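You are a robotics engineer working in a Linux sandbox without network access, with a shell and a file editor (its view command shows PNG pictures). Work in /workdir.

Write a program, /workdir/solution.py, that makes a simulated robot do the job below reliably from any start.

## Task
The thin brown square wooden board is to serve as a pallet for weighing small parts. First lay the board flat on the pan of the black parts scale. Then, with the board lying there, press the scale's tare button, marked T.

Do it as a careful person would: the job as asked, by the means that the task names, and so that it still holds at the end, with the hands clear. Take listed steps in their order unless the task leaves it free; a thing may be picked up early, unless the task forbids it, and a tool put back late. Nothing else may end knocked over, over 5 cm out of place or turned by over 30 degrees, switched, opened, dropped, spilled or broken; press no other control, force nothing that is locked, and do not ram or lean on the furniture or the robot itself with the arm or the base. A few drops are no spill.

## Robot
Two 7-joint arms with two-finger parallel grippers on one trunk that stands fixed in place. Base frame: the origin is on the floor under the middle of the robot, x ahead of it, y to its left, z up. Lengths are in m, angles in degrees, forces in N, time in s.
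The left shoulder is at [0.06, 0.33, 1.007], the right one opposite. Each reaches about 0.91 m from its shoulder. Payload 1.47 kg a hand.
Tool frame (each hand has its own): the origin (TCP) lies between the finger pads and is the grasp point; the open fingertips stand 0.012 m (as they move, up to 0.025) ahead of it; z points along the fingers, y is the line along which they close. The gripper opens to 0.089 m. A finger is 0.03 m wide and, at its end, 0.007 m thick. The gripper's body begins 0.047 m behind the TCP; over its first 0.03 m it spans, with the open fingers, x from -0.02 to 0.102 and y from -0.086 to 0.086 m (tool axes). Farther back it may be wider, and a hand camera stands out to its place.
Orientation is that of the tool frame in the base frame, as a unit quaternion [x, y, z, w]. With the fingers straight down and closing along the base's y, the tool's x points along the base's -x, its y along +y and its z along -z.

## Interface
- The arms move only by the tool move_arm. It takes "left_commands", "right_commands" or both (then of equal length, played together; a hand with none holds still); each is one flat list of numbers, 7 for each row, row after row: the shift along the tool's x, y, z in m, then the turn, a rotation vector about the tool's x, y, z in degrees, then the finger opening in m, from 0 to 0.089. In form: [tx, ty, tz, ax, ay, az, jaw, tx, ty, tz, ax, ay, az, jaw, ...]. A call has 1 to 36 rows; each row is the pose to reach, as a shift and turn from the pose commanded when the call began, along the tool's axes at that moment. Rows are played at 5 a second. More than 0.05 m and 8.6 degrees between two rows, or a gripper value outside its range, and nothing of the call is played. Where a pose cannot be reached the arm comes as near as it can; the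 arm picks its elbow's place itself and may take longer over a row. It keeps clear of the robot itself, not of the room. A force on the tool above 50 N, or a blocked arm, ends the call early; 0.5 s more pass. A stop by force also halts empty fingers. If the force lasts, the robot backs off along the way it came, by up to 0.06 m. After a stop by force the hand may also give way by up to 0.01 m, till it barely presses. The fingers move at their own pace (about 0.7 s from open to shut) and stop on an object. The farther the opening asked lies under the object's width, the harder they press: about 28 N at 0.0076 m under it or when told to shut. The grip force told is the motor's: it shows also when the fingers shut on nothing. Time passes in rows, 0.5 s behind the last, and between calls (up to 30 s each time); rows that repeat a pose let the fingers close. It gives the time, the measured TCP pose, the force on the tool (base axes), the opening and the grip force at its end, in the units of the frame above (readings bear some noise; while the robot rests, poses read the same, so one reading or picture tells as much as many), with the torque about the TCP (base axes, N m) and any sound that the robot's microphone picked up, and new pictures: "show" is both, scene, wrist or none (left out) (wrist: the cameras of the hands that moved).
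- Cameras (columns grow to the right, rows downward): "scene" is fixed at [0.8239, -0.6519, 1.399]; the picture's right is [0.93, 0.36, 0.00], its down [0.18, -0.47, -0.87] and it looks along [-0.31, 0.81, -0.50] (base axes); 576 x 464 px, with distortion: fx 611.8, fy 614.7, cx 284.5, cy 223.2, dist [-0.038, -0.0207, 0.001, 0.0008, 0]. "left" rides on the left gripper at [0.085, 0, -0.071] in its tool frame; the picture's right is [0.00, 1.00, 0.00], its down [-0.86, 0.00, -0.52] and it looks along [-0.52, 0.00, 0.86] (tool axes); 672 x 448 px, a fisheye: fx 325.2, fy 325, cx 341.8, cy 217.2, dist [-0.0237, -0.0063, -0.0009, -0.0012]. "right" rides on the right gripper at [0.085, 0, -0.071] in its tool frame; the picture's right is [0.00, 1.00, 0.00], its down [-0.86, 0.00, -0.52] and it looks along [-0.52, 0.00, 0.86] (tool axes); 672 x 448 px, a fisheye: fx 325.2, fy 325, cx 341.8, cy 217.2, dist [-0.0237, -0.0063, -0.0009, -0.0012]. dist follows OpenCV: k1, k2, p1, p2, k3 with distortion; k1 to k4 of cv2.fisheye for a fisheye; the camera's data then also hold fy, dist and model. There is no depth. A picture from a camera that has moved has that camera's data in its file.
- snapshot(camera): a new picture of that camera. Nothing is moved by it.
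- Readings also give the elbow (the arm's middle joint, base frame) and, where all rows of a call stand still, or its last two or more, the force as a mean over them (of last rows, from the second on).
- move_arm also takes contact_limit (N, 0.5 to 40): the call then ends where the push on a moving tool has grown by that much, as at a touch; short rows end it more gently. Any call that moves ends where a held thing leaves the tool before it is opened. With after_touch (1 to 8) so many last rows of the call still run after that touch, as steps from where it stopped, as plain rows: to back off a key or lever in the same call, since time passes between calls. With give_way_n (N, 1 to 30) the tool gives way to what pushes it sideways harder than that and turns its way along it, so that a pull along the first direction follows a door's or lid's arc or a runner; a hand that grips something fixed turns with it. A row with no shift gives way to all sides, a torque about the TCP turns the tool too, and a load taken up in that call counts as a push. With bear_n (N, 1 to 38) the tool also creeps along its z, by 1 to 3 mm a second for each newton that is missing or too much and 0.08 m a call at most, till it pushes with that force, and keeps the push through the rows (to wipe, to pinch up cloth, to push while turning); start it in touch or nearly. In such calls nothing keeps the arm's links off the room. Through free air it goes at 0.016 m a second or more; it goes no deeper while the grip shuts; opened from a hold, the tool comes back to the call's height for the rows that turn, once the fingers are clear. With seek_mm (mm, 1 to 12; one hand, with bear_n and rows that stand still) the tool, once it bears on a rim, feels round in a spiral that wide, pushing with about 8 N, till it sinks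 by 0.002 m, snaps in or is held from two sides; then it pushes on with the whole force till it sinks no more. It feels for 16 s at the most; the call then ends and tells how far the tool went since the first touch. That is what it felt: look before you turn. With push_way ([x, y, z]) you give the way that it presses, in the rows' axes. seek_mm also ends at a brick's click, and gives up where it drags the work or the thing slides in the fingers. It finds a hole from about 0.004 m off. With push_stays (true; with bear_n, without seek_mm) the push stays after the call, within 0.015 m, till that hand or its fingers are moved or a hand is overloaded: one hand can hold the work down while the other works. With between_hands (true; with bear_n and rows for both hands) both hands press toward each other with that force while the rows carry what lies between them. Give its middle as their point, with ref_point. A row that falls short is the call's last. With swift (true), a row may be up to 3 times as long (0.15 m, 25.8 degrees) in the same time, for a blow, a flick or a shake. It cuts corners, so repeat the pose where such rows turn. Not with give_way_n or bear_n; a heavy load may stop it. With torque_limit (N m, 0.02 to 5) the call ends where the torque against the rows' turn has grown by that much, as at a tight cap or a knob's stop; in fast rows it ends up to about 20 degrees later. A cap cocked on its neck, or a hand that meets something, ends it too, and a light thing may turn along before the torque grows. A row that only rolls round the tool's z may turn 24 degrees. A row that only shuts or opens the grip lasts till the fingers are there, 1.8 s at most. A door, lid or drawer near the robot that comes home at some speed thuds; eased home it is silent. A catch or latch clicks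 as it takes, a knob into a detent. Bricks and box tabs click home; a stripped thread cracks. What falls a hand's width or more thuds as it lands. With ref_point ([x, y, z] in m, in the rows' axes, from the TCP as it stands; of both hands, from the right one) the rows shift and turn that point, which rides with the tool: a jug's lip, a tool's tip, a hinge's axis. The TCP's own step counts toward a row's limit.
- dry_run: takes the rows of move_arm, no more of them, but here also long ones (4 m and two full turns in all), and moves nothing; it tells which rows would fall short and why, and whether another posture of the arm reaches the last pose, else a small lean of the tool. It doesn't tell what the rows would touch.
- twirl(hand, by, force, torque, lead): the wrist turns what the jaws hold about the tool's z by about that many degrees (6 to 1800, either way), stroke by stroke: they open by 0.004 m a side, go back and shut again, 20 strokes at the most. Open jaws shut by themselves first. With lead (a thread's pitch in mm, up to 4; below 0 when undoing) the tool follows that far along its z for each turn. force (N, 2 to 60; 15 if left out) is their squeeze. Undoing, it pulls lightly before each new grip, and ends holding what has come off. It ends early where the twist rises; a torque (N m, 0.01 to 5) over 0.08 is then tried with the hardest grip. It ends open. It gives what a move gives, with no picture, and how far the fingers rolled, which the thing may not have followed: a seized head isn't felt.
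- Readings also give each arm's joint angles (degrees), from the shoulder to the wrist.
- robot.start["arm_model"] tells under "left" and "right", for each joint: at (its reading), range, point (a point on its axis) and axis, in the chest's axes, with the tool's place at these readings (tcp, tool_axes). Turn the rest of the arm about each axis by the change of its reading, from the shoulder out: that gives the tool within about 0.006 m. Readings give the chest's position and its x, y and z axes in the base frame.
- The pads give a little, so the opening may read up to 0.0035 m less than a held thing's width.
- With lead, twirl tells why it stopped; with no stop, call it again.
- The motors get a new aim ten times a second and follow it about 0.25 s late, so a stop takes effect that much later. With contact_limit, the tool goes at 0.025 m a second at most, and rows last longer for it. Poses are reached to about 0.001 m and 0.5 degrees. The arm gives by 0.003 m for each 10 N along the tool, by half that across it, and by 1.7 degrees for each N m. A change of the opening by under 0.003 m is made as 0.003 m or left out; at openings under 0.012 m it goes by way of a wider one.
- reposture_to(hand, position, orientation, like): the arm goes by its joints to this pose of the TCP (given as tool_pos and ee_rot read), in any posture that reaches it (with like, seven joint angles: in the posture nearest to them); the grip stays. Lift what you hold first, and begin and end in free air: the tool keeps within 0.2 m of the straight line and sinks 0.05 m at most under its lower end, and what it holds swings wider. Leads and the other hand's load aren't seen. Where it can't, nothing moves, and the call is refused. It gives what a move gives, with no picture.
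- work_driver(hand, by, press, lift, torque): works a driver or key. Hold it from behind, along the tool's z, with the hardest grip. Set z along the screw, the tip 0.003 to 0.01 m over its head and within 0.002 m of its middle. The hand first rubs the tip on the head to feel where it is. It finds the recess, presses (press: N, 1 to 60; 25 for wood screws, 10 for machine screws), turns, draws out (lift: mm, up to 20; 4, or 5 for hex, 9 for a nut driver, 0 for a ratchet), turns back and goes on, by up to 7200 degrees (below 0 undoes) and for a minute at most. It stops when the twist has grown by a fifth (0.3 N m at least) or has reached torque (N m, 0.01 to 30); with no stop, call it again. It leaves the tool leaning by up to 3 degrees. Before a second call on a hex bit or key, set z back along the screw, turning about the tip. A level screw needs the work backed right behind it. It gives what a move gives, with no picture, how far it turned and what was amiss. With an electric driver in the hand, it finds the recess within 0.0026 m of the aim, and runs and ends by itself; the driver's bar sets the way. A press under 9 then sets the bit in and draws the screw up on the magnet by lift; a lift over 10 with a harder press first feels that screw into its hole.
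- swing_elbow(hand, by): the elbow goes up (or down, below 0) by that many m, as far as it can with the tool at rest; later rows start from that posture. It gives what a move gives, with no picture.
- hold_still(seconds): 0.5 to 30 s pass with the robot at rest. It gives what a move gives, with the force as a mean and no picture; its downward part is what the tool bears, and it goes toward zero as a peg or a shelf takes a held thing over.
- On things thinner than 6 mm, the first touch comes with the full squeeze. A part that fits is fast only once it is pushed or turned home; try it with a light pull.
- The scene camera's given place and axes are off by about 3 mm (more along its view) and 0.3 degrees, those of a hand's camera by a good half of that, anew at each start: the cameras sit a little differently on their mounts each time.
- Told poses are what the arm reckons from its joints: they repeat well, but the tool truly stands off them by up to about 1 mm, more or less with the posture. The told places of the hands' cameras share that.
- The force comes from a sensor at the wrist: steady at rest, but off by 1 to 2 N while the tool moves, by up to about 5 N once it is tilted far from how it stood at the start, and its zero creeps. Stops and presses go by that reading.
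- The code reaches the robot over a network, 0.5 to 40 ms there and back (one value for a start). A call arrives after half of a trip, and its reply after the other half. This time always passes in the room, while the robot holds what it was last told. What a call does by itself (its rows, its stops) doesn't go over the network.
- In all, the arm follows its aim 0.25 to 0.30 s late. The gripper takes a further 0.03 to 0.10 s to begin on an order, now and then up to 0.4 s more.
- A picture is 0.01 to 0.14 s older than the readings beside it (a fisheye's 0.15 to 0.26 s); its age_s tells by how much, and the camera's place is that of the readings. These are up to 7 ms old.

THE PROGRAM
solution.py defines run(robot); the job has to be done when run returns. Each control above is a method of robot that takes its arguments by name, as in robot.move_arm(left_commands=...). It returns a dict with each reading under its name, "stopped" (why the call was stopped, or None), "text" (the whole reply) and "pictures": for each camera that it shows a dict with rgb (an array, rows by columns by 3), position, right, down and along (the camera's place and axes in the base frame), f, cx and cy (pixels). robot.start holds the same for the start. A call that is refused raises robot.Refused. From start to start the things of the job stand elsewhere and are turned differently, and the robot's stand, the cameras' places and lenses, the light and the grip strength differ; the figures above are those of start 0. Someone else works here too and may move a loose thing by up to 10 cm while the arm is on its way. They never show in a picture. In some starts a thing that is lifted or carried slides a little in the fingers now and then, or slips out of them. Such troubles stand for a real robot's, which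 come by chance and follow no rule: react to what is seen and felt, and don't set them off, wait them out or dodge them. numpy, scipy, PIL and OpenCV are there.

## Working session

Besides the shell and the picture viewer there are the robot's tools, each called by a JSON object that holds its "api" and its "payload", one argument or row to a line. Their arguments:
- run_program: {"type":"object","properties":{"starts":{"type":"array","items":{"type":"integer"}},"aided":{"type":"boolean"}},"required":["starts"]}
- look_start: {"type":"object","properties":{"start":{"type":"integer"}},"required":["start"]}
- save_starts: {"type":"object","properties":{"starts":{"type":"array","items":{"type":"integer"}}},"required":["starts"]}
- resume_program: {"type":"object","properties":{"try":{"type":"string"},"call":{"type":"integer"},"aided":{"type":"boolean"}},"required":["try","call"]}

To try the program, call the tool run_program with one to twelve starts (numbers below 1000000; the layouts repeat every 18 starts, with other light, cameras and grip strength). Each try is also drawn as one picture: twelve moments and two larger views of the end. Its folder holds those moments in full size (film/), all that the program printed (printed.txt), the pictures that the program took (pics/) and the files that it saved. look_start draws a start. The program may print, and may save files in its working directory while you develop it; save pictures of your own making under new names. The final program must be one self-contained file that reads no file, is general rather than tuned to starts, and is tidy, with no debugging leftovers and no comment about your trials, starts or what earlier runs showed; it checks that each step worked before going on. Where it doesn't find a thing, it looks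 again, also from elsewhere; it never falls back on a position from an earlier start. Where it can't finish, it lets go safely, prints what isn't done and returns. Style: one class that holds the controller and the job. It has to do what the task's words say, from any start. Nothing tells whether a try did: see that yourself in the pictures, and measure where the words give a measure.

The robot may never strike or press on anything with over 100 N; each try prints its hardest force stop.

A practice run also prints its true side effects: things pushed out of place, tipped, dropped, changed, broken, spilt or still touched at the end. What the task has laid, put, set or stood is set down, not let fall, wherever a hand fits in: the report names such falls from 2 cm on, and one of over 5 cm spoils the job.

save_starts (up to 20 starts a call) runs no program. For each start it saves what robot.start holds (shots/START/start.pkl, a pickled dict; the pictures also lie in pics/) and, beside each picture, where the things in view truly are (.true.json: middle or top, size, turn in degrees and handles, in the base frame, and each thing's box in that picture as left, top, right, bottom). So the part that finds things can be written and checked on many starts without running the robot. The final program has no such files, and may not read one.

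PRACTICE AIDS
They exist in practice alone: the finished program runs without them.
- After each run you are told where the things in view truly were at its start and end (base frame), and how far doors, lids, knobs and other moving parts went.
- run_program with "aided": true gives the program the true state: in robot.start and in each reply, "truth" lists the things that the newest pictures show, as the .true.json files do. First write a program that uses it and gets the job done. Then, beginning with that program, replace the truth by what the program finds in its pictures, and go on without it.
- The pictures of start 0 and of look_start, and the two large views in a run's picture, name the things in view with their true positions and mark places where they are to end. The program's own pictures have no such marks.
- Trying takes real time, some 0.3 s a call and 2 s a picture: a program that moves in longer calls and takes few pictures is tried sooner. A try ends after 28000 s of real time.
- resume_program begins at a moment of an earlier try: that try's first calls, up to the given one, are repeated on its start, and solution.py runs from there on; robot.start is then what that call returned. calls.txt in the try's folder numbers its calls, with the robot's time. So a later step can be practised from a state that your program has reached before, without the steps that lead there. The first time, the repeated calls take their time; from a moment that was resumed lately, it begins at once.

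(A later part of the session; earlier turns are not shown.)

View /workdir/dev/t.png

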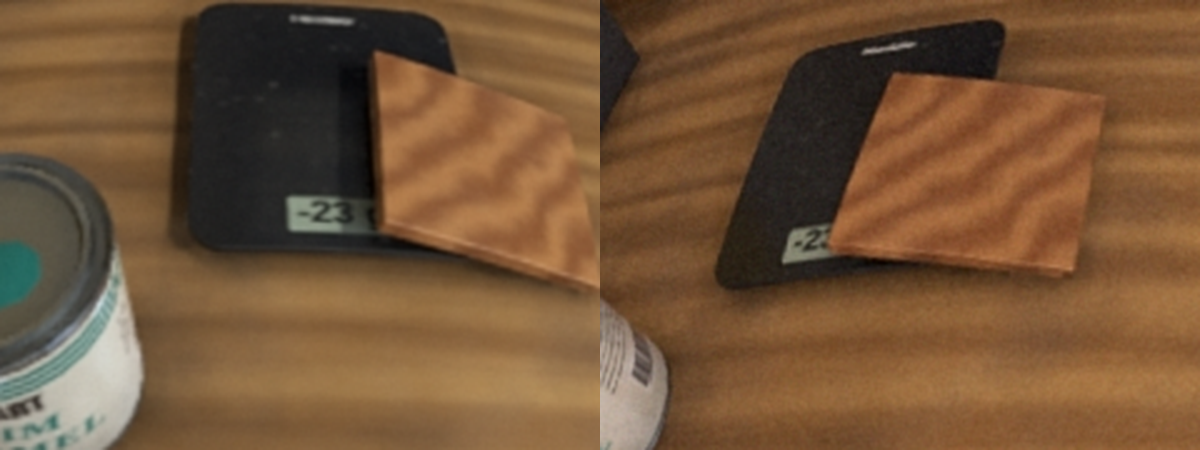

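```bash
cd /workdir && wc -l dev/core.py && sed -n 1,330p dev/core.py
```

```text
938 dev/core.py
"""Lay the wooden board on the pan of the parts scale, then tare the scale.

The board is wider than a gripper opens, so the two shut hands pinch it by opposite edges and
carry it between them. Where the hands have no room or reach for that, one hand first slides the
board to a free place. A place on the bench is an array (x, y, yaw in degrees) in the base frame.
"""
import contextlib
import itertools

import cv2
import numpy as np
from scipy import ndimage
from scipy.spatial.transform import Rotation

SIDE = {"left": 1, "right": -1}
UP = np.array([0.0, 0.0, 1.0])

# The things. The scale's own x runs from its display toward its pan.
BOARD_SIZE, BOARD_HEIGHT = (0.14, 0.14), 0.011
SCALE_SIZE, SCALE_HEIGHT = (0.22, 0.17), 0.018
PAN_AT, DISPLAY_AT, BUTTON_AT = (0.018, 0.0), (-0.086, 0.0), (-0.086, -0.055)
DISPLAY_SIZE, BUTTON_HEIGHT = (0.025, 0.061), 0.003

# The hand, in its tool frame. It works camera up, leaning forward, so TIP is its lowest edge.
TIP = np.array([-0.015, 0.0, 0.0245])
FINGER_THICKNESS = 0.006
HAND_BOXES = [((-0.015, 0.015), (-0.006, 0.006), (0.012, 0.0245)),  # fingertips
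              ((-0.015, 0.015), (-0.017, 0.017), (-0.02, 0.005)),  # fingers
              ((-0.022, 0.038), (-0.058, 0.058), (-0.11, -0.04)),  # housing
              ((-0.056, -0.03), (-0.022, 0.022), (-0.135, -0.08)),  # box under the housing
              ((0.07, 0.105), (-0.015, 0.015), (-0.1, -0.06)),  # camera
              ((-0.04, 0.04), (-0.045, 0.045), (-0.2, -0.13)),  # flange
              ((-0.13, 0.04), (-0.08, 0.08), (-0.29, -0.22))]  # wrist
FINGER_OUTLINE = [(0.009, 0.029), (0.016, 0.01), (0.021, -0.014), (0.033, -0.029), (0.056, -0.032)]
LEANS, SPLAY = range(25, 60, 5), 8

# The arm. A wrist that comes straight may flip over and lose reach; an elbow held out prevents it.
LEAST_WRIST_BEND = 5
ELBOW_OUT = [105, -55, -42, 133, -78, 82, 78]

# The work. Heights are those of TIP or of the board's underside over what lies below.
WORK_AREA = ((0.28, 1.08), (-0.55, 0.55))
CELL, LAYER = 0.005, 0.006
TRAVEL_HEIGHT, HOVER_HEIGHT, CARRY_HEIGHT, GRIP_HEIGHT = 0.17, 0.06, 0.04, 0.002
TALLEST = 0.14
FINGER_GAP, PAN_TOLERANCE, SAG_LIMIT = 0.013, 0.016, 0.012
SQUEEZE, SLIDE_PRESS, SLIDE_OPENING = 12, 8, 0.05
SLIDE_TURN = 450  # degrees a metre; the board only turns under the fingers while it slides
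PRESS_FORCES = (7, 12, 20, 30, 38)
LOOKOUTS = [(0.47, 0.0), (0.58, -0.1), (0.42, 0.08), (0.42, -0.15)]

# The layers of a view: is the pixel seen, how wood-, board- and black-like it is, how bright.
SEEN, WOOD, RED, BLACK, LIGHT = range(5)


class PalletJob:
    """The controller of both arms, the eyes and the job."""

    def __init__(self, robot):
        self.robot = robot
        self.state = robot.start
        self.aim = {hand: self.measured_axes(hand) for hand in SIDE}
        self.opening = {hand: 0.0 for hand in SIDE}
        self.cramped = set()
        self.bench = self.state["chest position"][2] - 0.15  # a guess till it is seen and felt
        self.bench_felt = False
        self.scale = self.board = None
        self.missed_scale_at = None
        self.room = self.footing = None
        self.grid = self.lattice(*WORK_AREA, CELL)
        self.hand_points = np.array([(x, y, z) for box in HAND_BOXES
                                     for x in box[0] for y in np.linspace(*box[1], 3)
                                     for z in np.linspace(*box[2], 3)]) - TIP

    # ------------------------------------------------------------------ geometry

    @staticmethod
    def axes(lean, heading, leftward=0):
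        """Tool axes with the fingers leaning from straight down toward a heading, and sideways."""
        turn = Rotation.from_euler("xyz", [leftward, -lean, heading], degrees=True)
        return turn.as_matrix() @ np.diag([1.0, -1.0, -1.0])

    @staticmethod
    def quarter(yaw):
        """The smallest turn that is the same as this one for a square."""
        return (yaw + 45) % 90 - 45

    @staticmethod
    def lattice(x_span, y_span, step):
        """Points (x, y) over a rectangle, rows along x and columns along y."""
        lines = [np.linspace(a, b, round((b - a) / step) + 1) for a, b in (x_span, y_span)]
        return np.stack(np.meshgrid(*lines, indexing="ij"), -1)

    @staticmethod
    def to_base(place, points, z):
        """Points (x, y) of a thing at a place, as base points at height z."""
        cos, sin = np.cos(np.radians(place[2])), np.sin(np.radians(place[2]))
        flat = np.asarray(points) @ np.array([[cos, sin], [-sin, cos]]) + place[:2]
        return np.concatenate([flat, np.full(flat.shape[:-1] + (1,), z)], -1)

    @staticmethod
    def to_own(place, points):
        """Base points as points (x, y) of a thing at a place."""
        cos, sin = np.cos(np.radians(place[2])), np.sin(np.radians(place[2]))
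        return (np.asarray(points)[..., :2] - place[:2]) @ np.array([[cos, -sin], [sin, cos]])

    def depth_in(self, place, size, points):
        """How far points lie inside a rectangle at a place; below 0 outside it."""
        return (np.array(size) / 2 - np.abs(self.to_own(place, points))).min(-1)

    def outline(self, board, z):
        """Base points along the board's edges."""
        points = self.lattice((-1, 1), (-1, 1), 0.2)
        return self.to_base(board, points[np.abs(points).max(-1) > 0.99] * BOARD_SIZE / 2, z)

    def pan(self):
        """The place in which the board is to end."""
        return np.array([*self.to_base(self.scale, PAN_AT, 0)[:2], self.quarter(self.scale[2])])

    def lies_on_scale(self, board):
        return self.depth_in(self.scale, SCALE_SIZE, board) > 0.005

    def support(self, board):
        """The height of what the board lies on, or None if it leans on the scale's edge."""
        if self.lies_on_scale(board):
            return self.bench + SCALE_HEIGHT
        if self.depth_in(self.scale, SCALE_SIZE, self.outline(board, 0)).max() > 0.003:
            return None
        return self.bench

    # ------------------------------------------------------------------ moving

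    def measured_axes(self, hand):
        return Rotation.from_quat(self.state[hand + "_ee_rot"]).as_matrix()

    def tip(self, hand):
        return np.array(self.state[hand + "_tool_pos"]) + self.measured_axes(hand) @ TIP

    def note_aim(self, hand, axes, tolerance):
        """Rows count from the commanded axes: keep those, unless the hand fell short of them.

        Give the angle by which it did.
        """
        off = np.degrees(Rotation.from_matrix(axes.T @ self.measured_axes(hand)).magnitude())
        self.aim[hand] = axes if off < tolerance else self.measured_axes(hand)
        return off

    def rows(self, hand, poses):
        """The flat list of rows that takes a hand through poses (tip, axes)."""
        aim = self.aim[hand]
        tcp = self.tip(hand) - aim @ TIP
        return [float(value) for tip, axes in poses
                for value in (*aim.T @ (tip - axes @ TIP - tcp),
                              *Rotation.from_matrix(aim.T @ axes).as_rotvec(degrees=True),
                              self.opening[hand])]

    def move(self, *stops, step=0.035, rests=1, show="none", **options):
        """Move straight through stops, each {hand: (tip, axes)}. Tell whether the hands arrived."""
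        here = {hand: (self.tip(hand), self.aim[hand]) for hand in stops[0]}
        path = []
        for stop in stops:
            shift = {hand: stop[hand][0] - here[hand][0] for hand in here}
            turn = {hand: Rotation.from_matrix(stop[hand][1] @ here[hand][1].T).as_rotvec()
                    for hand in here}
            count = 1 + int(max(max(np.linalg.norm(shift[hand]) / step,
                                    np.degrees(np.linalg.norm(turn[hand])) / 8) for hand in here))
            path += [{hand: (here[hand][0] + part * shift[hand],
                             Rotation.from_rotvec(part * turn[hand]).as_matrix() @ here[hand][1])
                      for hand in here} for part in np.arange(1, count + 1) / count]
            here = stop
        path += path[-1:] * (rests if show == "none" else 3)
        while path:
            batch, path = path[:36], path[36:]
            commands = {hand + "_commands": self.rows(hand, [row[hand] for row in batch])
                        for hand in here}
            self.state = self.robot.move_arm(**commands, show="none" if path else show, **options)
            miss = 0.0
            for hand, (tip, axes) in batch[-1].items():
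                off = self.note_aim(hand, axes, 1)
                miss = max(miss, np.linalg.norm(self.tip(hand) - tip), 0.1 * np.radians(off))
            if self.state["stopped"] or miss > 0.02:
                return False
        return miss < 0.005 or "bear_n" in options

    def shifted(self, hands, up=0.0, apart=0.0):
        """The hands' poses, raised and spread from where they are."""
        across = self.tip("left") - self.tip("right")
        spread = apart * across / np.linalg.norm(across)
        return {hand: (self.tip(hand) + up * UP + SIDE[hand] * spread, self.aim[hand])
                for hand in hands}

    def spare_reach(self, hand, tip, axes):
        """How much farther the arm could stretch in this pose."""
        model = self.robot.start["arm_model"][hand]
        shoulder, elbow, wrist = np.array(model["point"])[[1, 3, 5]]
        length = np.linalg.norm(elbow - shoulder) + np.linalg.norm(wrist - elbow)
        offset = np.array(model["tool_axes"]) @ (model["tcp"] - wrist)
        way = axes.T @ (shoulder + self.state["chest position"] - tip) + TIP
        return length - np.hypot(way[2] + offset[2], np.hypot(*way[:2]) - np.hypot(*offset[:2]))

    def overhead(self, poses):
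        """The same poses at travelling height, leaning further if the reach asks for it."""
        raised = {}
        for hand, (tip, axes) in poses.items():
            tip = np.array([*tip[:2], max(tip[2], self.bench + TRAVEL_HEIGHT)])
            for more in range(0, 35, 5):
                leaned = axes @ Rotation.from_euler("y", more, degrees=True).as_matrix()
                if self.spare_reach(hand, tip, leaned) > 0.015:
                    break
            raised[hand] = tip, leaned
        return raised

    def lookout(self, x, y):
        return {hand: (np.array([x, y + 0.14 * side, self.bench + 0.24]), self.axes(45, 0))
                for hand, side in SIDE.items()}

    def get_ready(self):
        """Shut the hands and roll their cameras to the front, the way that the wrists allow."""
        def poses(lean, roll):
            return {hand: (np.array([0.43, 0.2 * side, self.bench + 0.25]), self.axes(
                lean, roll * side * np.sign(self.state[hand + "_joint angles"][6])))
                for hand, side in SIDE.items()}
        self.move(poses(0, 90), poses(15, 0))

    def note_cramps(self):
        """Note the arms whose wrist is almost straight or flipped. Tell whether that is news."""
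        now = {hand for hand in SIDE if self.state[hand + "_joint angles"][5] < LEAST_WRIST_BEND}
        news = bool(now - self.cramped)
        self.cramped |= now
        return news

    def ease_arms(self):
        """With the hands in free air, put out the elbows of the arms that have been cramped."""
        self.note_cramps()
        for hand in sorted(self.cramped):
            with contextlib.suppress(self.robot.Refused):
                self.state = self.robot.reposture_to(
                    hand=hand, position=list(self.state[hand + "_tool_pos"]),
                    orientation=list(self.state[hand + "_ee_rot"]), like=ELBOW_OUT)
                self.aim[hand] = self.measured_axes(hand)

    def make_way(self, hand):
        """Take the other hand aside so that this one can work alone."""
        other = "left" if hand == "right" else "right"
        aside = np.array([0.4, 0.3 * SIDE[other], self.bench + 0.26])
        self.move({other: (aside, self.axes(25, 0))})

    def withdraw(self):
        """Take low hands straight up to travelling height."""
        for _ in range(2):
            low = [hand for hand in SIDE if self.tip(hand)[2] < self.bench + TRAVEL_HEIGHT - 0.02]
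            if low:
                self.move(self.shifted(low, up=0.03), self.overhead(self.shifted(low)), step=0.02)

    def feel_down(self, poses, depth, force=3):
        """Lower hands from poses by up to depth. Give the tips' height at a touch, else None."""
        self.move({hand: (tip - depth * UP, axes) for hand, (tip, axes) in poses.items()},
                  step=0.004, contact_limit=force)
        if self.state["stopped"]:
            return min(self.tip(hand)[2] for hand in poses) + 0.0005
        return None

    def bear_down(self, pose, force):
        """Move one hand to a pose while it presses straight down with a force."""
        down = self.aim[next(iter(pose))].T @ -UP
        return self.move(pose, step=0.008, rests=3, bear_n=force, push_way=down.tolist())

    # ------------------------------------------------------------------ seeing

    @staticmethod
    def project(view, points):
        """Pixels of base points; points outside the lens's field come to lie off the picture."""
        way = points - view["position"]
        x, y, z = way @ view["right"], way @ view["down"], way @ view["along"]
        radius = np.hypot(x, y) + 1e-12
        angle = np.arctan2(radius, z)
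        k = view["dist"]
        if view["model"] == "fisheye":
            gain = angle * np.polyval([*k[::-1], 1], angle ** 2) / radius
            u, v, inside = x * gain, y * gain, angle < 1.02
        else:
            x, y = x / np.maximum(z, 1e-6), y / np.maximum(z, 1e-6)
            square = x * x + y * y
            gain = np.polyval([k[4], k[1], k[0], 1], square)
            u = x * gain + 2 * k[2] * x * y + k[3] * (square + 2 * x * x)
            v = y * gain + 2 * k[3] * x * y + k[2] * (square + 2 * y * y)
            inside = angle < 0.8
        pixels = np.stack([view["cx"] + view["f"] * u, view["cy"] + view["fy"] * v], -1)
        return np.where(inside[..., None], pixels, -99).astype(np.float32)

    def sample(self, view, points):
        """The view's layers at a lattice of base points."""
        pixels = self.project(view, points)
        return np.stack([cv2.remap(layer, pixels, None, cv2.INTER_LINEAR)
                         for layer in view["layers"]])

    def read_view(self, name, picture):
        """Turn a picture into layers, with colours taken relative to the bench's wood."""
        logs = np.log(cv2.GaussianBlur(picture["rgb"].astype(np.float32), (0, 0), 0.8) + 4)
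        red, yellow = logs[..., 0] - logs[..., 1], logs[..., 1] - logs[..., 2]
        hue, chroma = np.degrees(np.arctan2(yellow, red)), np.hypot(red, yellow)
        light = logs.mean(2)
        seen = np.ones_like(light)
        if name in SIDE:
            half = np.array([(0.016, y, z) for y, z in FINGER_OUTLINE])
            own = np.vstack([half[::-1] * (1, -1, 1), half]) - TIP
            edge = self.project(picture, self.tip(name) + own @ self.measured_axes(name).T)
            below = [(edge[-1, 0] + 90, len(seen)), (edge[0, 0] - 90, len(seen))]
            cv2.fillPoly(seen, [np.vstack([edge, below]).astype(np.int32)], 0)
        view = dict(picture, name=name, layers=[seen, hue, chroma, light])
        top = self.sample(view, self.to_base(np.zeros(3), self.grid[30:-20], self.bench))
        brown = (top[0] > 0.99) & (np.abs(top[1] - 52) < 18) & (top[2] > 0.35) & (top[3] > 3.8)
        top = top[1:, brown]
        wood_hue, wood_chroma, wood_light = np.median(top, 1) if top.size else (52, 0.6, 4.8)
        redder, richer, brighter = wood_hue - hue, chroma / wood_chroma, light - wood_light
        wood = (redder > -9) & (redder < 20) & (richer > 0.5) & (richer < 1.45) & (brighter > -1.2)
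        bare = wood & (redder > -6) & (richer > 0.66 - 0.3 * np.clip(brighter, -0.2, 0.5))
        black = np.clip(-2.5 * brighter + 2 * (1 - richer) - 1.7, 0, 1)
        board = wood * np.clip(redder / 7, -0.5, 1.3)
        view["layers"] = [np.float32(seen * layer) for layer in (1, bare, board, black, brighter)]
        return view

    def views(self):
        return [self.read_view(name, picture) for name, picture in self.state["pictures"].items()]

    def search(self, views, z, template, yaws):
        """The best few (score, place) at which the layers, seen on a level, meet a template."""
        points = self.to_base(np.zeros(3), self.grid, z)
        total = sum(self.sample(view, points) * (0.5 if view["name"] == "scene" else 1)
                    for view in views)
```

```bash
cd /workdir && sed -n 330,660p dev/core.py
```

```text
                    for view in views)
        layers = np.float32(total / np.maximum(total[SEEN], 0.5))
        patch = self.lattice((-0.16, 0.16), (-0.16, 0.16), CELL)
        scores = np.stack([
            sum(cv2.filter2D(layers[layer], -1, np.float32(kernel), borderType=cv2.BORDER_CONSTANT)
                for layer, kernel in template(self.to_base((0, 0, -yaw), patch, 0)).items())
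            for yaw in yaws])
        peaks = np.argwhere(scores == ndimage.maximum_filter(scores, (19, 15, 15), mode="wrap"))
        peaks = peaks[np.argsort(-scores[tuple(peaks.T)])[:3]]
        return [(scores[turn, row, column], np.array([*self.grid[row, column], yaws[turn]]))
                for turn, row, column in peaks]

    def fit_edges(self, views, place, size, levels, edge_score, turns=(0,), slack=0.014):
        """Turn and shift a slab between two levels onto its outline in the views.

        Give the outline's contrast and the slab's place.
        """
        best = -np.inf, place
        for yaw in place[2] + np.asarray(turns):
            tried = np.array([*place[:2], yaw])
            scores, weight = [0, 0], 1e-6
            for view, axis, sign in itertools.product(views, (0, 1), (1, -1)):
                edge, half = sign * size[axis] / 2, size[1 - axis] / 2 - 0.004
                across = edge - slack - 0.002, edge + slack + 0.002
                strip = np.roll(self.lattice(across, (-half, half), 0.001), axis, -1)
                facing = sign * (self.to_own(tried, view["position"])[axis] - edge) > 0
                layers = self.sample(view, self.to_base(tried, strip, levels[0 if facing else 1]))
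                seen = layers[SEEN, 4:] * layers[SEEN, :-4] > 0.98
                inward = sign * ((layers[:, :-4] - layers[:, 4:]) * seen).mean(2)
                share = 0.3 if view["name"] == "scene" else 1
                scores[axis] = scores[axis] + share * edge_score(inward)
                weight += share * seen.mean()
            scores = ndimage.gaussian_filter1d(scores, 1.2, axis=1)
            contrast = scores.max(1).sum() / weight
            if contrast > best[0]:
                shift = scores.argmax(1) * 0.001 - slack
                best = contrast, np.array([*self.to_base(tried, shift, 0)[:2], yaw])
        return best

    def find_board(self, views, held_at=None):
        """The board's place, or None. It is the square of wood that is redder than the bench."""
        def template(points):
            depth = self.depth_in(np.zeros(3), BOARD_SIZE, points)
            inside, ring = depth > 0.003, (depth < -0.004) & (depth > -0.025)
            kernel = inside / inside.sum() - ring / ring.sum()
            return {RED: kernel, BLACK: -0.4 * kernel}

        def edge_score(inward):
            return inward[RED] - 0.7 * inward[BLACK] + 3 * np.clip(np.abs(inward[LIGHT]), 0, 0.25)

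        z = held_at or self.bench + SCALE_HEIGHT / 3
        score, board = self.search(views, z + BOARD_HEIGHT, template, range(-45, 45, 5))[0]
        if score < 0.35:
            return None
        for turns in (np.arange(-6, 7, 1.5), np.arange(-1, 1.5, 0.5)):
            z = held_at or self.support(board) or self.bench + SCALE_HEIGHT * 2 / 3
            contrast, board = self.fit_edges(views, board, BOARD_SIZE, (z, z + BOARD_HEIGHT),
                                             edge_score, turns)
        return np.array([*board[:2], self.quarter(board[2])]) if contrast > 0.3 else None

    def fit_display(self, views, scale, z):
        """Shift the scale's place onto its pale display. Give the contrast and that place."""
        near = np.array([*self.to_base(scale, DISPLAY_AT, 0)[:2], scale[2]])
        contrast, display = self.fit_edges(views, near, DISPLAY_SIZE, (z, z),
                                           lambda inward: inward[LIGHT])
        return contrast, scale + display - near

    def fit_rim(self, views, scale, turns):
        """Shift the scale's place onto its black rim. Give the contrast and that place."""
        return self.fit_edges(views, scale, SCALE_SIZE, (self.bench, self.bench + SCALE_HEIGHT),
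                              lambda inward: inward[BLACK], turns, slack=0.008)

    def find_scale(self, views):
        """The scale's place, or None. It is the black slab with a pale display at one end."""
        def template(points):
            depth = self.depth_in(np.zeros(3), SCALE_SIZE, points)
            pan = self.depth_in(np.array([*PAN_AT, 0]), BOARD_SIZE, points)
            display = self.depth_in(np.array([*DISPLAY_AT, 0]), DISPLAY_SIZE, points)
            black = (depth > 0.002) & (pan < -0.002) & (display < -0.002)
            ring, pale = (depth < -0.006) & (depth > -0.025), display > 0.002
            return {BLACK: black / black.sum() - 0.3 * ring / ring.sum() - 0.4 * pale / pale.sum(),
                    WOOD: 0.3 * ring / ring.sum()}

        z = self.bench + SCALE_HEIGHT
        for score, scale in self.search(views, z, template, range(-180, 180, 5)):
            if score > 0.7:
                _, scale = self.fit_display(views, scale, z)
                rim, scale = self.fit_rim(views, scale, np.arange(-5, 5.5, 0.5))
                contrast, scale = self.fit_display(views, scale, z)
                if contrast > 0.38 and rim > 0.18:
                    return scale
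        return None

    def find_covered_scale(self, views):
        """The scale's place by its black rim alone, or None. It is taken to face as it did."""
        def template(points):
            depth = self.depth_in(np.zeros(3), SCALE_SIZE, points)
            rim, ring = (depth > 0.002) & (depth < 0.016), (depth < -0.006) & (depth > -0.025)
            return {BLACK: rim / rim.sum() - ring / ring.sum()}

        yaws = self.scale[2] + np.arange(-90, 90, 5)
        score, scale = self.search(views, self.bench + SCALE_HEIGHT, template, yaws)[0]
        rim, scale = self.fit_rim(views, scale, np.arange(-5, 5.5, 0.5))
        return scale if score > 0.5 and rim > 0.15 else None

    def sight_bench(self, views):
        """Set the bench's height to that at which the hands' cameras agree on the scale."""
        found = [(view["position"], self.find_scale([view]))
                 for view in views if view["name"] in SIDE]
        if len(found) == 2 and all(scale is not None for _, scale in found):
            z = self.bench + SCALE_HEIGHT
            slopes = [(eye[:2] - scale[:2]) / (eye[2] - z) for eye, scale in found]
            parallax, apart = slopes[1] - slopes[0], (found[0][1] - found[1][1])[:2]
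            self.bench += np.clip(apart @ parallax / (parallax @ parallax), -0.05, 0.05)

    def wood_votes(self, views, height):
        """For each map cell at a height: how many cameras see bench or scale right through it,
        and how many see something else. The far scene camera counts for a little less."""
        points = self.to_base(np.zeros(3), self.grid, self.bench + height)
        votes = np.zeros((2, *self.grid.shape[:2]))
        for view in views:
            layers, eye = self.sample(view, points), view["position"]
            over = eye[2] - self.bench
            behind = eye + (points - eye) * (over - SCALE_HEIGHT) / (over - height)
            clear = (layers[WOOD] > 0.7) | (self.depth_in(self.scale, SCALE_SIZE, behind) > -0.014)
            share = (layers[SEEN] > 0.9) * (0.9 if view["name"] == "scene" else 1)
            votes += share * np.array([clear, ~clear])
        return votes

    def map_bench(self, views):
        """Map the bench's front edge and, level by level, the room between the things on it."""
        clear, blocked = self.wood_votes(views, 0)
        deep = ndimage.binary_opening(clear > 0, np.ones((8, 1)))
        columns = np.flatnonzero(deep.any(0))
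        xs, ys = self.grid[deep.argmax(0)[columns], columns].T
        line = np.array([0, np.median(xs)])
        for band in (0.06, 0.03, 0.015):
            near = np.abs(xs - np.polyval(line, ys)) < band
            line = np.polyfit(ys[near], xs[near], 1) if near.sum() > 20 else line
        self.footing = self.grid[..., 0] - np.polyval(line, self.grid[..., 1])

        things = ndimage.binary_opening((blocked >= clear) & (self.footing > 0.025), iterations=2)
        heights = np.full(things.shape, 0.01)
        for height in np.arange(0.01, TALLEST, 0.01):
            hidden = things & (self.wood_votes(views, height)[0] == 0)
            heights[ndimage.binary_opening(hidden)] = height + 0.01
        heights = ndimage.grey_dilation(heights, 5) * things
        heights[self.depth_in(self.scale, SCALE_SIZE, self.grid) > 0] = SCALE_HEIGHT
        levels = np.arange(0, TALLEST + LAYER, LAYER)
        self.room = np.stack([
            CELL * (ndimage.distance_transform_edt(~taken) - ndimage.distance_transform_edt(taken))
            if taken.any() else np.ones(taken.shape)
            for taken in (heights > level + 1e-6 for level in levels)])

    def survey(self):
        """Find the scale and the board, from one lookout after another, and map the bench."""
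        self.withdraw()
        missing = "scale"
        for x, y in LOOKOUTS:
            self.move(self.lookout(x, y), show="both")
            views = self.views()
            if not self.bench_felt:
                self.sight_bench(views)
            scale = self.find_scale(views)
            if scale is None and self.scale is not None:  # the board may cover the display
                scale = self.find_covered_scale(views)
            if scale is None:
                continue
            self.scale, missing = scale, "board"
            self.board = self.find_board(views)
            if self.board is not None:
                self.map_bench(views)
                return
        raise RuntimeError(f"the {missing} was not found")

    def board_still_at(self, board, limit, held_at=None):
        """The board's place in the newest pictures, or None if it isn't near this place."""
        seen = self.find_board(self.views(), held_at)
        if seen is None:
            return None
        turn = self.quarter(seen[2] - board[2])
        if np.linalg.norm(seen[:2] - board[:2]) > limit or abs(turn) > 8:
            return None
        return np.array([*seen[:2], board[2] + turn])

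    def hangs_well(self, place):
        """Whether the carried board is seen near this place, with neither end sunk.

        Its height and slope are those at which the hands' cameras agree best on its grain.
        """
        z = self.bench + CARRY_HEIGHT
        board = self.board_still_at(place, 0.03, held_at=z)
        if board is None:
            return False
        views, patch = self.views(), self.lattice((-0.02, 0.06), (-0.05, 0.05), 0.002)

        def grain(view, points):
            light = self.sample(view, points)[LIGHT]
            return (ndimage.gaussian_filter(light, 1) - ndimage.gaussian_filter(light, 4)).ravel()

        def agreement(rise, slope):
            points = self.to_base(board, patch, z + BOARD_HEIGHT + rise + slope * patch[..., :1])
            return np.corrcoef([grain(view, points) for view in views])[0, 1]

        planes = itertools.product(np.linspace(-0.01, 0.006, 9), np.linspace(-0.4, 0.4, 21))
        rise, slope = max(planes, key=lambda plane: agreement(*plane))
        return abs(slope) * BOARD_SIZE[0] / 2 - rise < SAG_LIMIT

    # ------------------------------------------------------------------ planning

    def cells(self, points):
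        """Map indices of base points."""
        index = np.round((points[..., :2] - self.grid[0, 0]) / CELL).astype(int)
        return tuple(np.moveaxis(np.clip(index, 0, np.array(self.grid.shape[:2]) - 1), -1, 0))

    def clearance(self, points):
        """The least level distance from these points to anything that stands higher."""
        layer = np.clip((points[:, 2] - self.bench) / LAYER + 1e-3, 0, len(self.room) - 1)
        return self.room[(layer.astype(int), *self.cells(points))].min()

    def hand_clearance(self, poses, widen=0.0):
        points = self.hand_points.copy()
        points[:, 1] += widen * np.sign(points[:, 1]) * (points[:, 2] > -0.1)
        return min(self.clearance(tip + points @ axes.T) for tip, axes in poses.values())

    def pinch(self, board, z, leans, gap=0.0):
        """Poses with the fingertips at the middles of the board's left and right edges.

        The hands are splayed, which keeps the wrists apart.
        """
        poses = {}
        for hand, lean in leans.items():
            own = (-(BOARD_HEIGHT - GRIP_HEIGHT) / 2 / np.tan(np.radians(lean)),
                   SIDE[hand] * (BOARD_SIZE[1] / 2 + FINGER_THICKNESS + gap))
            axes = self.axes(lean, board[2], -SIDE[hand] * SPLAY)
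            poses[hand] = self.to_base(board, own, z), axes
        return poses

    @staticmethod
    def along(route):
        """Places at short steps along a route."""
        places = [route[0]]
        for start, end in zip(route, route[1:]):
            count = 1 + int(max(np.linalg.norm((end - start)[:2]) / 0.02, abs(end - start)[2] / 10))
            places += [start + (end - start) * part / count for part in range(1, count + 1)]
        return places

    def plan_carry(self, board, z, margin):
        """The hands' leans and a route from this place to the pan, or None if there is no room."""
        pan, high = self.pan(), self.bench + CARRY_HEIGHT + GRIP_HEIGHT
        leans = {}
        for hand in SIDE:
            for lean in LEANS:
                poses = [self.pinch(place, level, {hand: lean})[hand]
                         for place, level in ((board, z + HOVER_HEIGHT), (pan, high))]
                if min(self.spare_reach(hand, *pose) for pose in poses) > 0.012:
                    leans[hand] = lean
                    break
            else:
                return None
        if self.hand_clearance(self.pinch(board, z + GRIP_HEIGHT, leans, FINGER_GAP)) < margin:
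            return None

        def room(place):
            return min(self.clearance(self.outline(place, high - 0.008)),
                       self.hand_clearance(self.pinch(place, high, leans)))

        ends = min(room(board), room(pan), 0.04)
        routes = [[board, np.array([board[0] + (pan[0] - board[0]) * ahead,
                                    board[1] + (pan[1] - board[1]) * across + aside, pan[2]]), pan]
                  for aside in (0, -0.04, 0.04)
                  for ahead, across in ((0.5, 0.5), (0.7, 0.3), (0.3, 0.7), (0.8, 0), (0, 0.8))]
        rooms = [min(ends, *map(room, self.along(route))) for route in routes]
        best = int(np.argmax(np.array(rooms) > max(rooms) - 0.004))
        if rooms[best] < min(margin, max(ends - 0.005, 0.005)):
            return None
        hover = self.pinch(board, z + HOVER_HEIGHT, leans, FINGER_GAP)
        stops = [self.overhead(hover), hover, self.pinch(board, z + GRIP_HEIGHT, leans, -0.015)]
        stops += [self.pinch(place, high, leans, -0.015) for place in routes[best]]
        return (leans, routes[best]) if self.in_reach(stops) else None

    def step_clear(self, board, z):
        """The place a short step away from whatever the board lies against."""
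        places = [board + (x, y, 0) for x, y in itertools.product((0, -0.01, 0.01), repeat=2)]
        return max(places, key=lambda place: min(self.clearance(self.outline(place, z)), 0.01))

    def with_pause(self, route):
        """The route with one more stop just before the board comes over the scale."""
        for index in range(1, len(route)):
            places = self.along(route[index - 1:index + 1])
            over = [self.support(place) != self.bench for place in places]
            if any(over):
                pause = places[1:over.index(True)][-1:]
                return route[:index] + pause + route[index:]
        return route

    def pressing(self, hand, board, z, lean, heading):
        """The pose with the parted fingertips on the board's middle."""
        return {hand: (np.array([*board[:2], z]), self.axes(lean, board[2] + heading))}

    def slide_targets(self, board):
        """Where to slide the board, nearest first: to the pan if it lies on the scale, else to
        where it can be carried from."""
        def slid_to(spot):
            turn = self.quarter(self.pan()[2] - board[2])
            most = SLIDE_TURN * np.linalg.norm(spot - board[:2])
            return np.array([*spot, board[2] + np.clip(turn, -most, most)])

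        if self.lies_on_scale(board):
            yield slid_to(self.pan()[:2])
            return
        spots = self.grid[::4, ::4][self.footing[::4, ::4] > 0.07]
        lengths = np.linalg.norm(spots - board[:2], axis=1)
        spots = spots[np.argsort(lengths)][np.sort(lengths) > 0.03]
        for margin, spot in itertools.product((0.03, 0.015), spots):
            target = slid_to(spot)
            if self.clearance(self.outline(target, self.bench)) < margin:
                continue
            places = np.array(self.along([board, target]))
            rooms = np.array([self.clearance(self.outline(place, self.bench)) for place in places])
            gone = np.linalg.norm((places - board)[:, :2], axis=1)
            if (np.all(rooms >= np.minimum(0.012, rooms[0] - 0.004 + 0.2 * gone))
                    and self.plan_carry(target, self.bench, margin)):
                yield target

    def plan_slide(self, board, top):
        """The hand, lean, heading and target for a slide, or None if there is no room."""
        for target in self.slide_targets(board):
            options, headings = [], np.array([0, -20, 20, -40, 40]) - target[2]
            for hand, heading in itertools.product(SIDE, headings):
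                for lean in LEANS:
```

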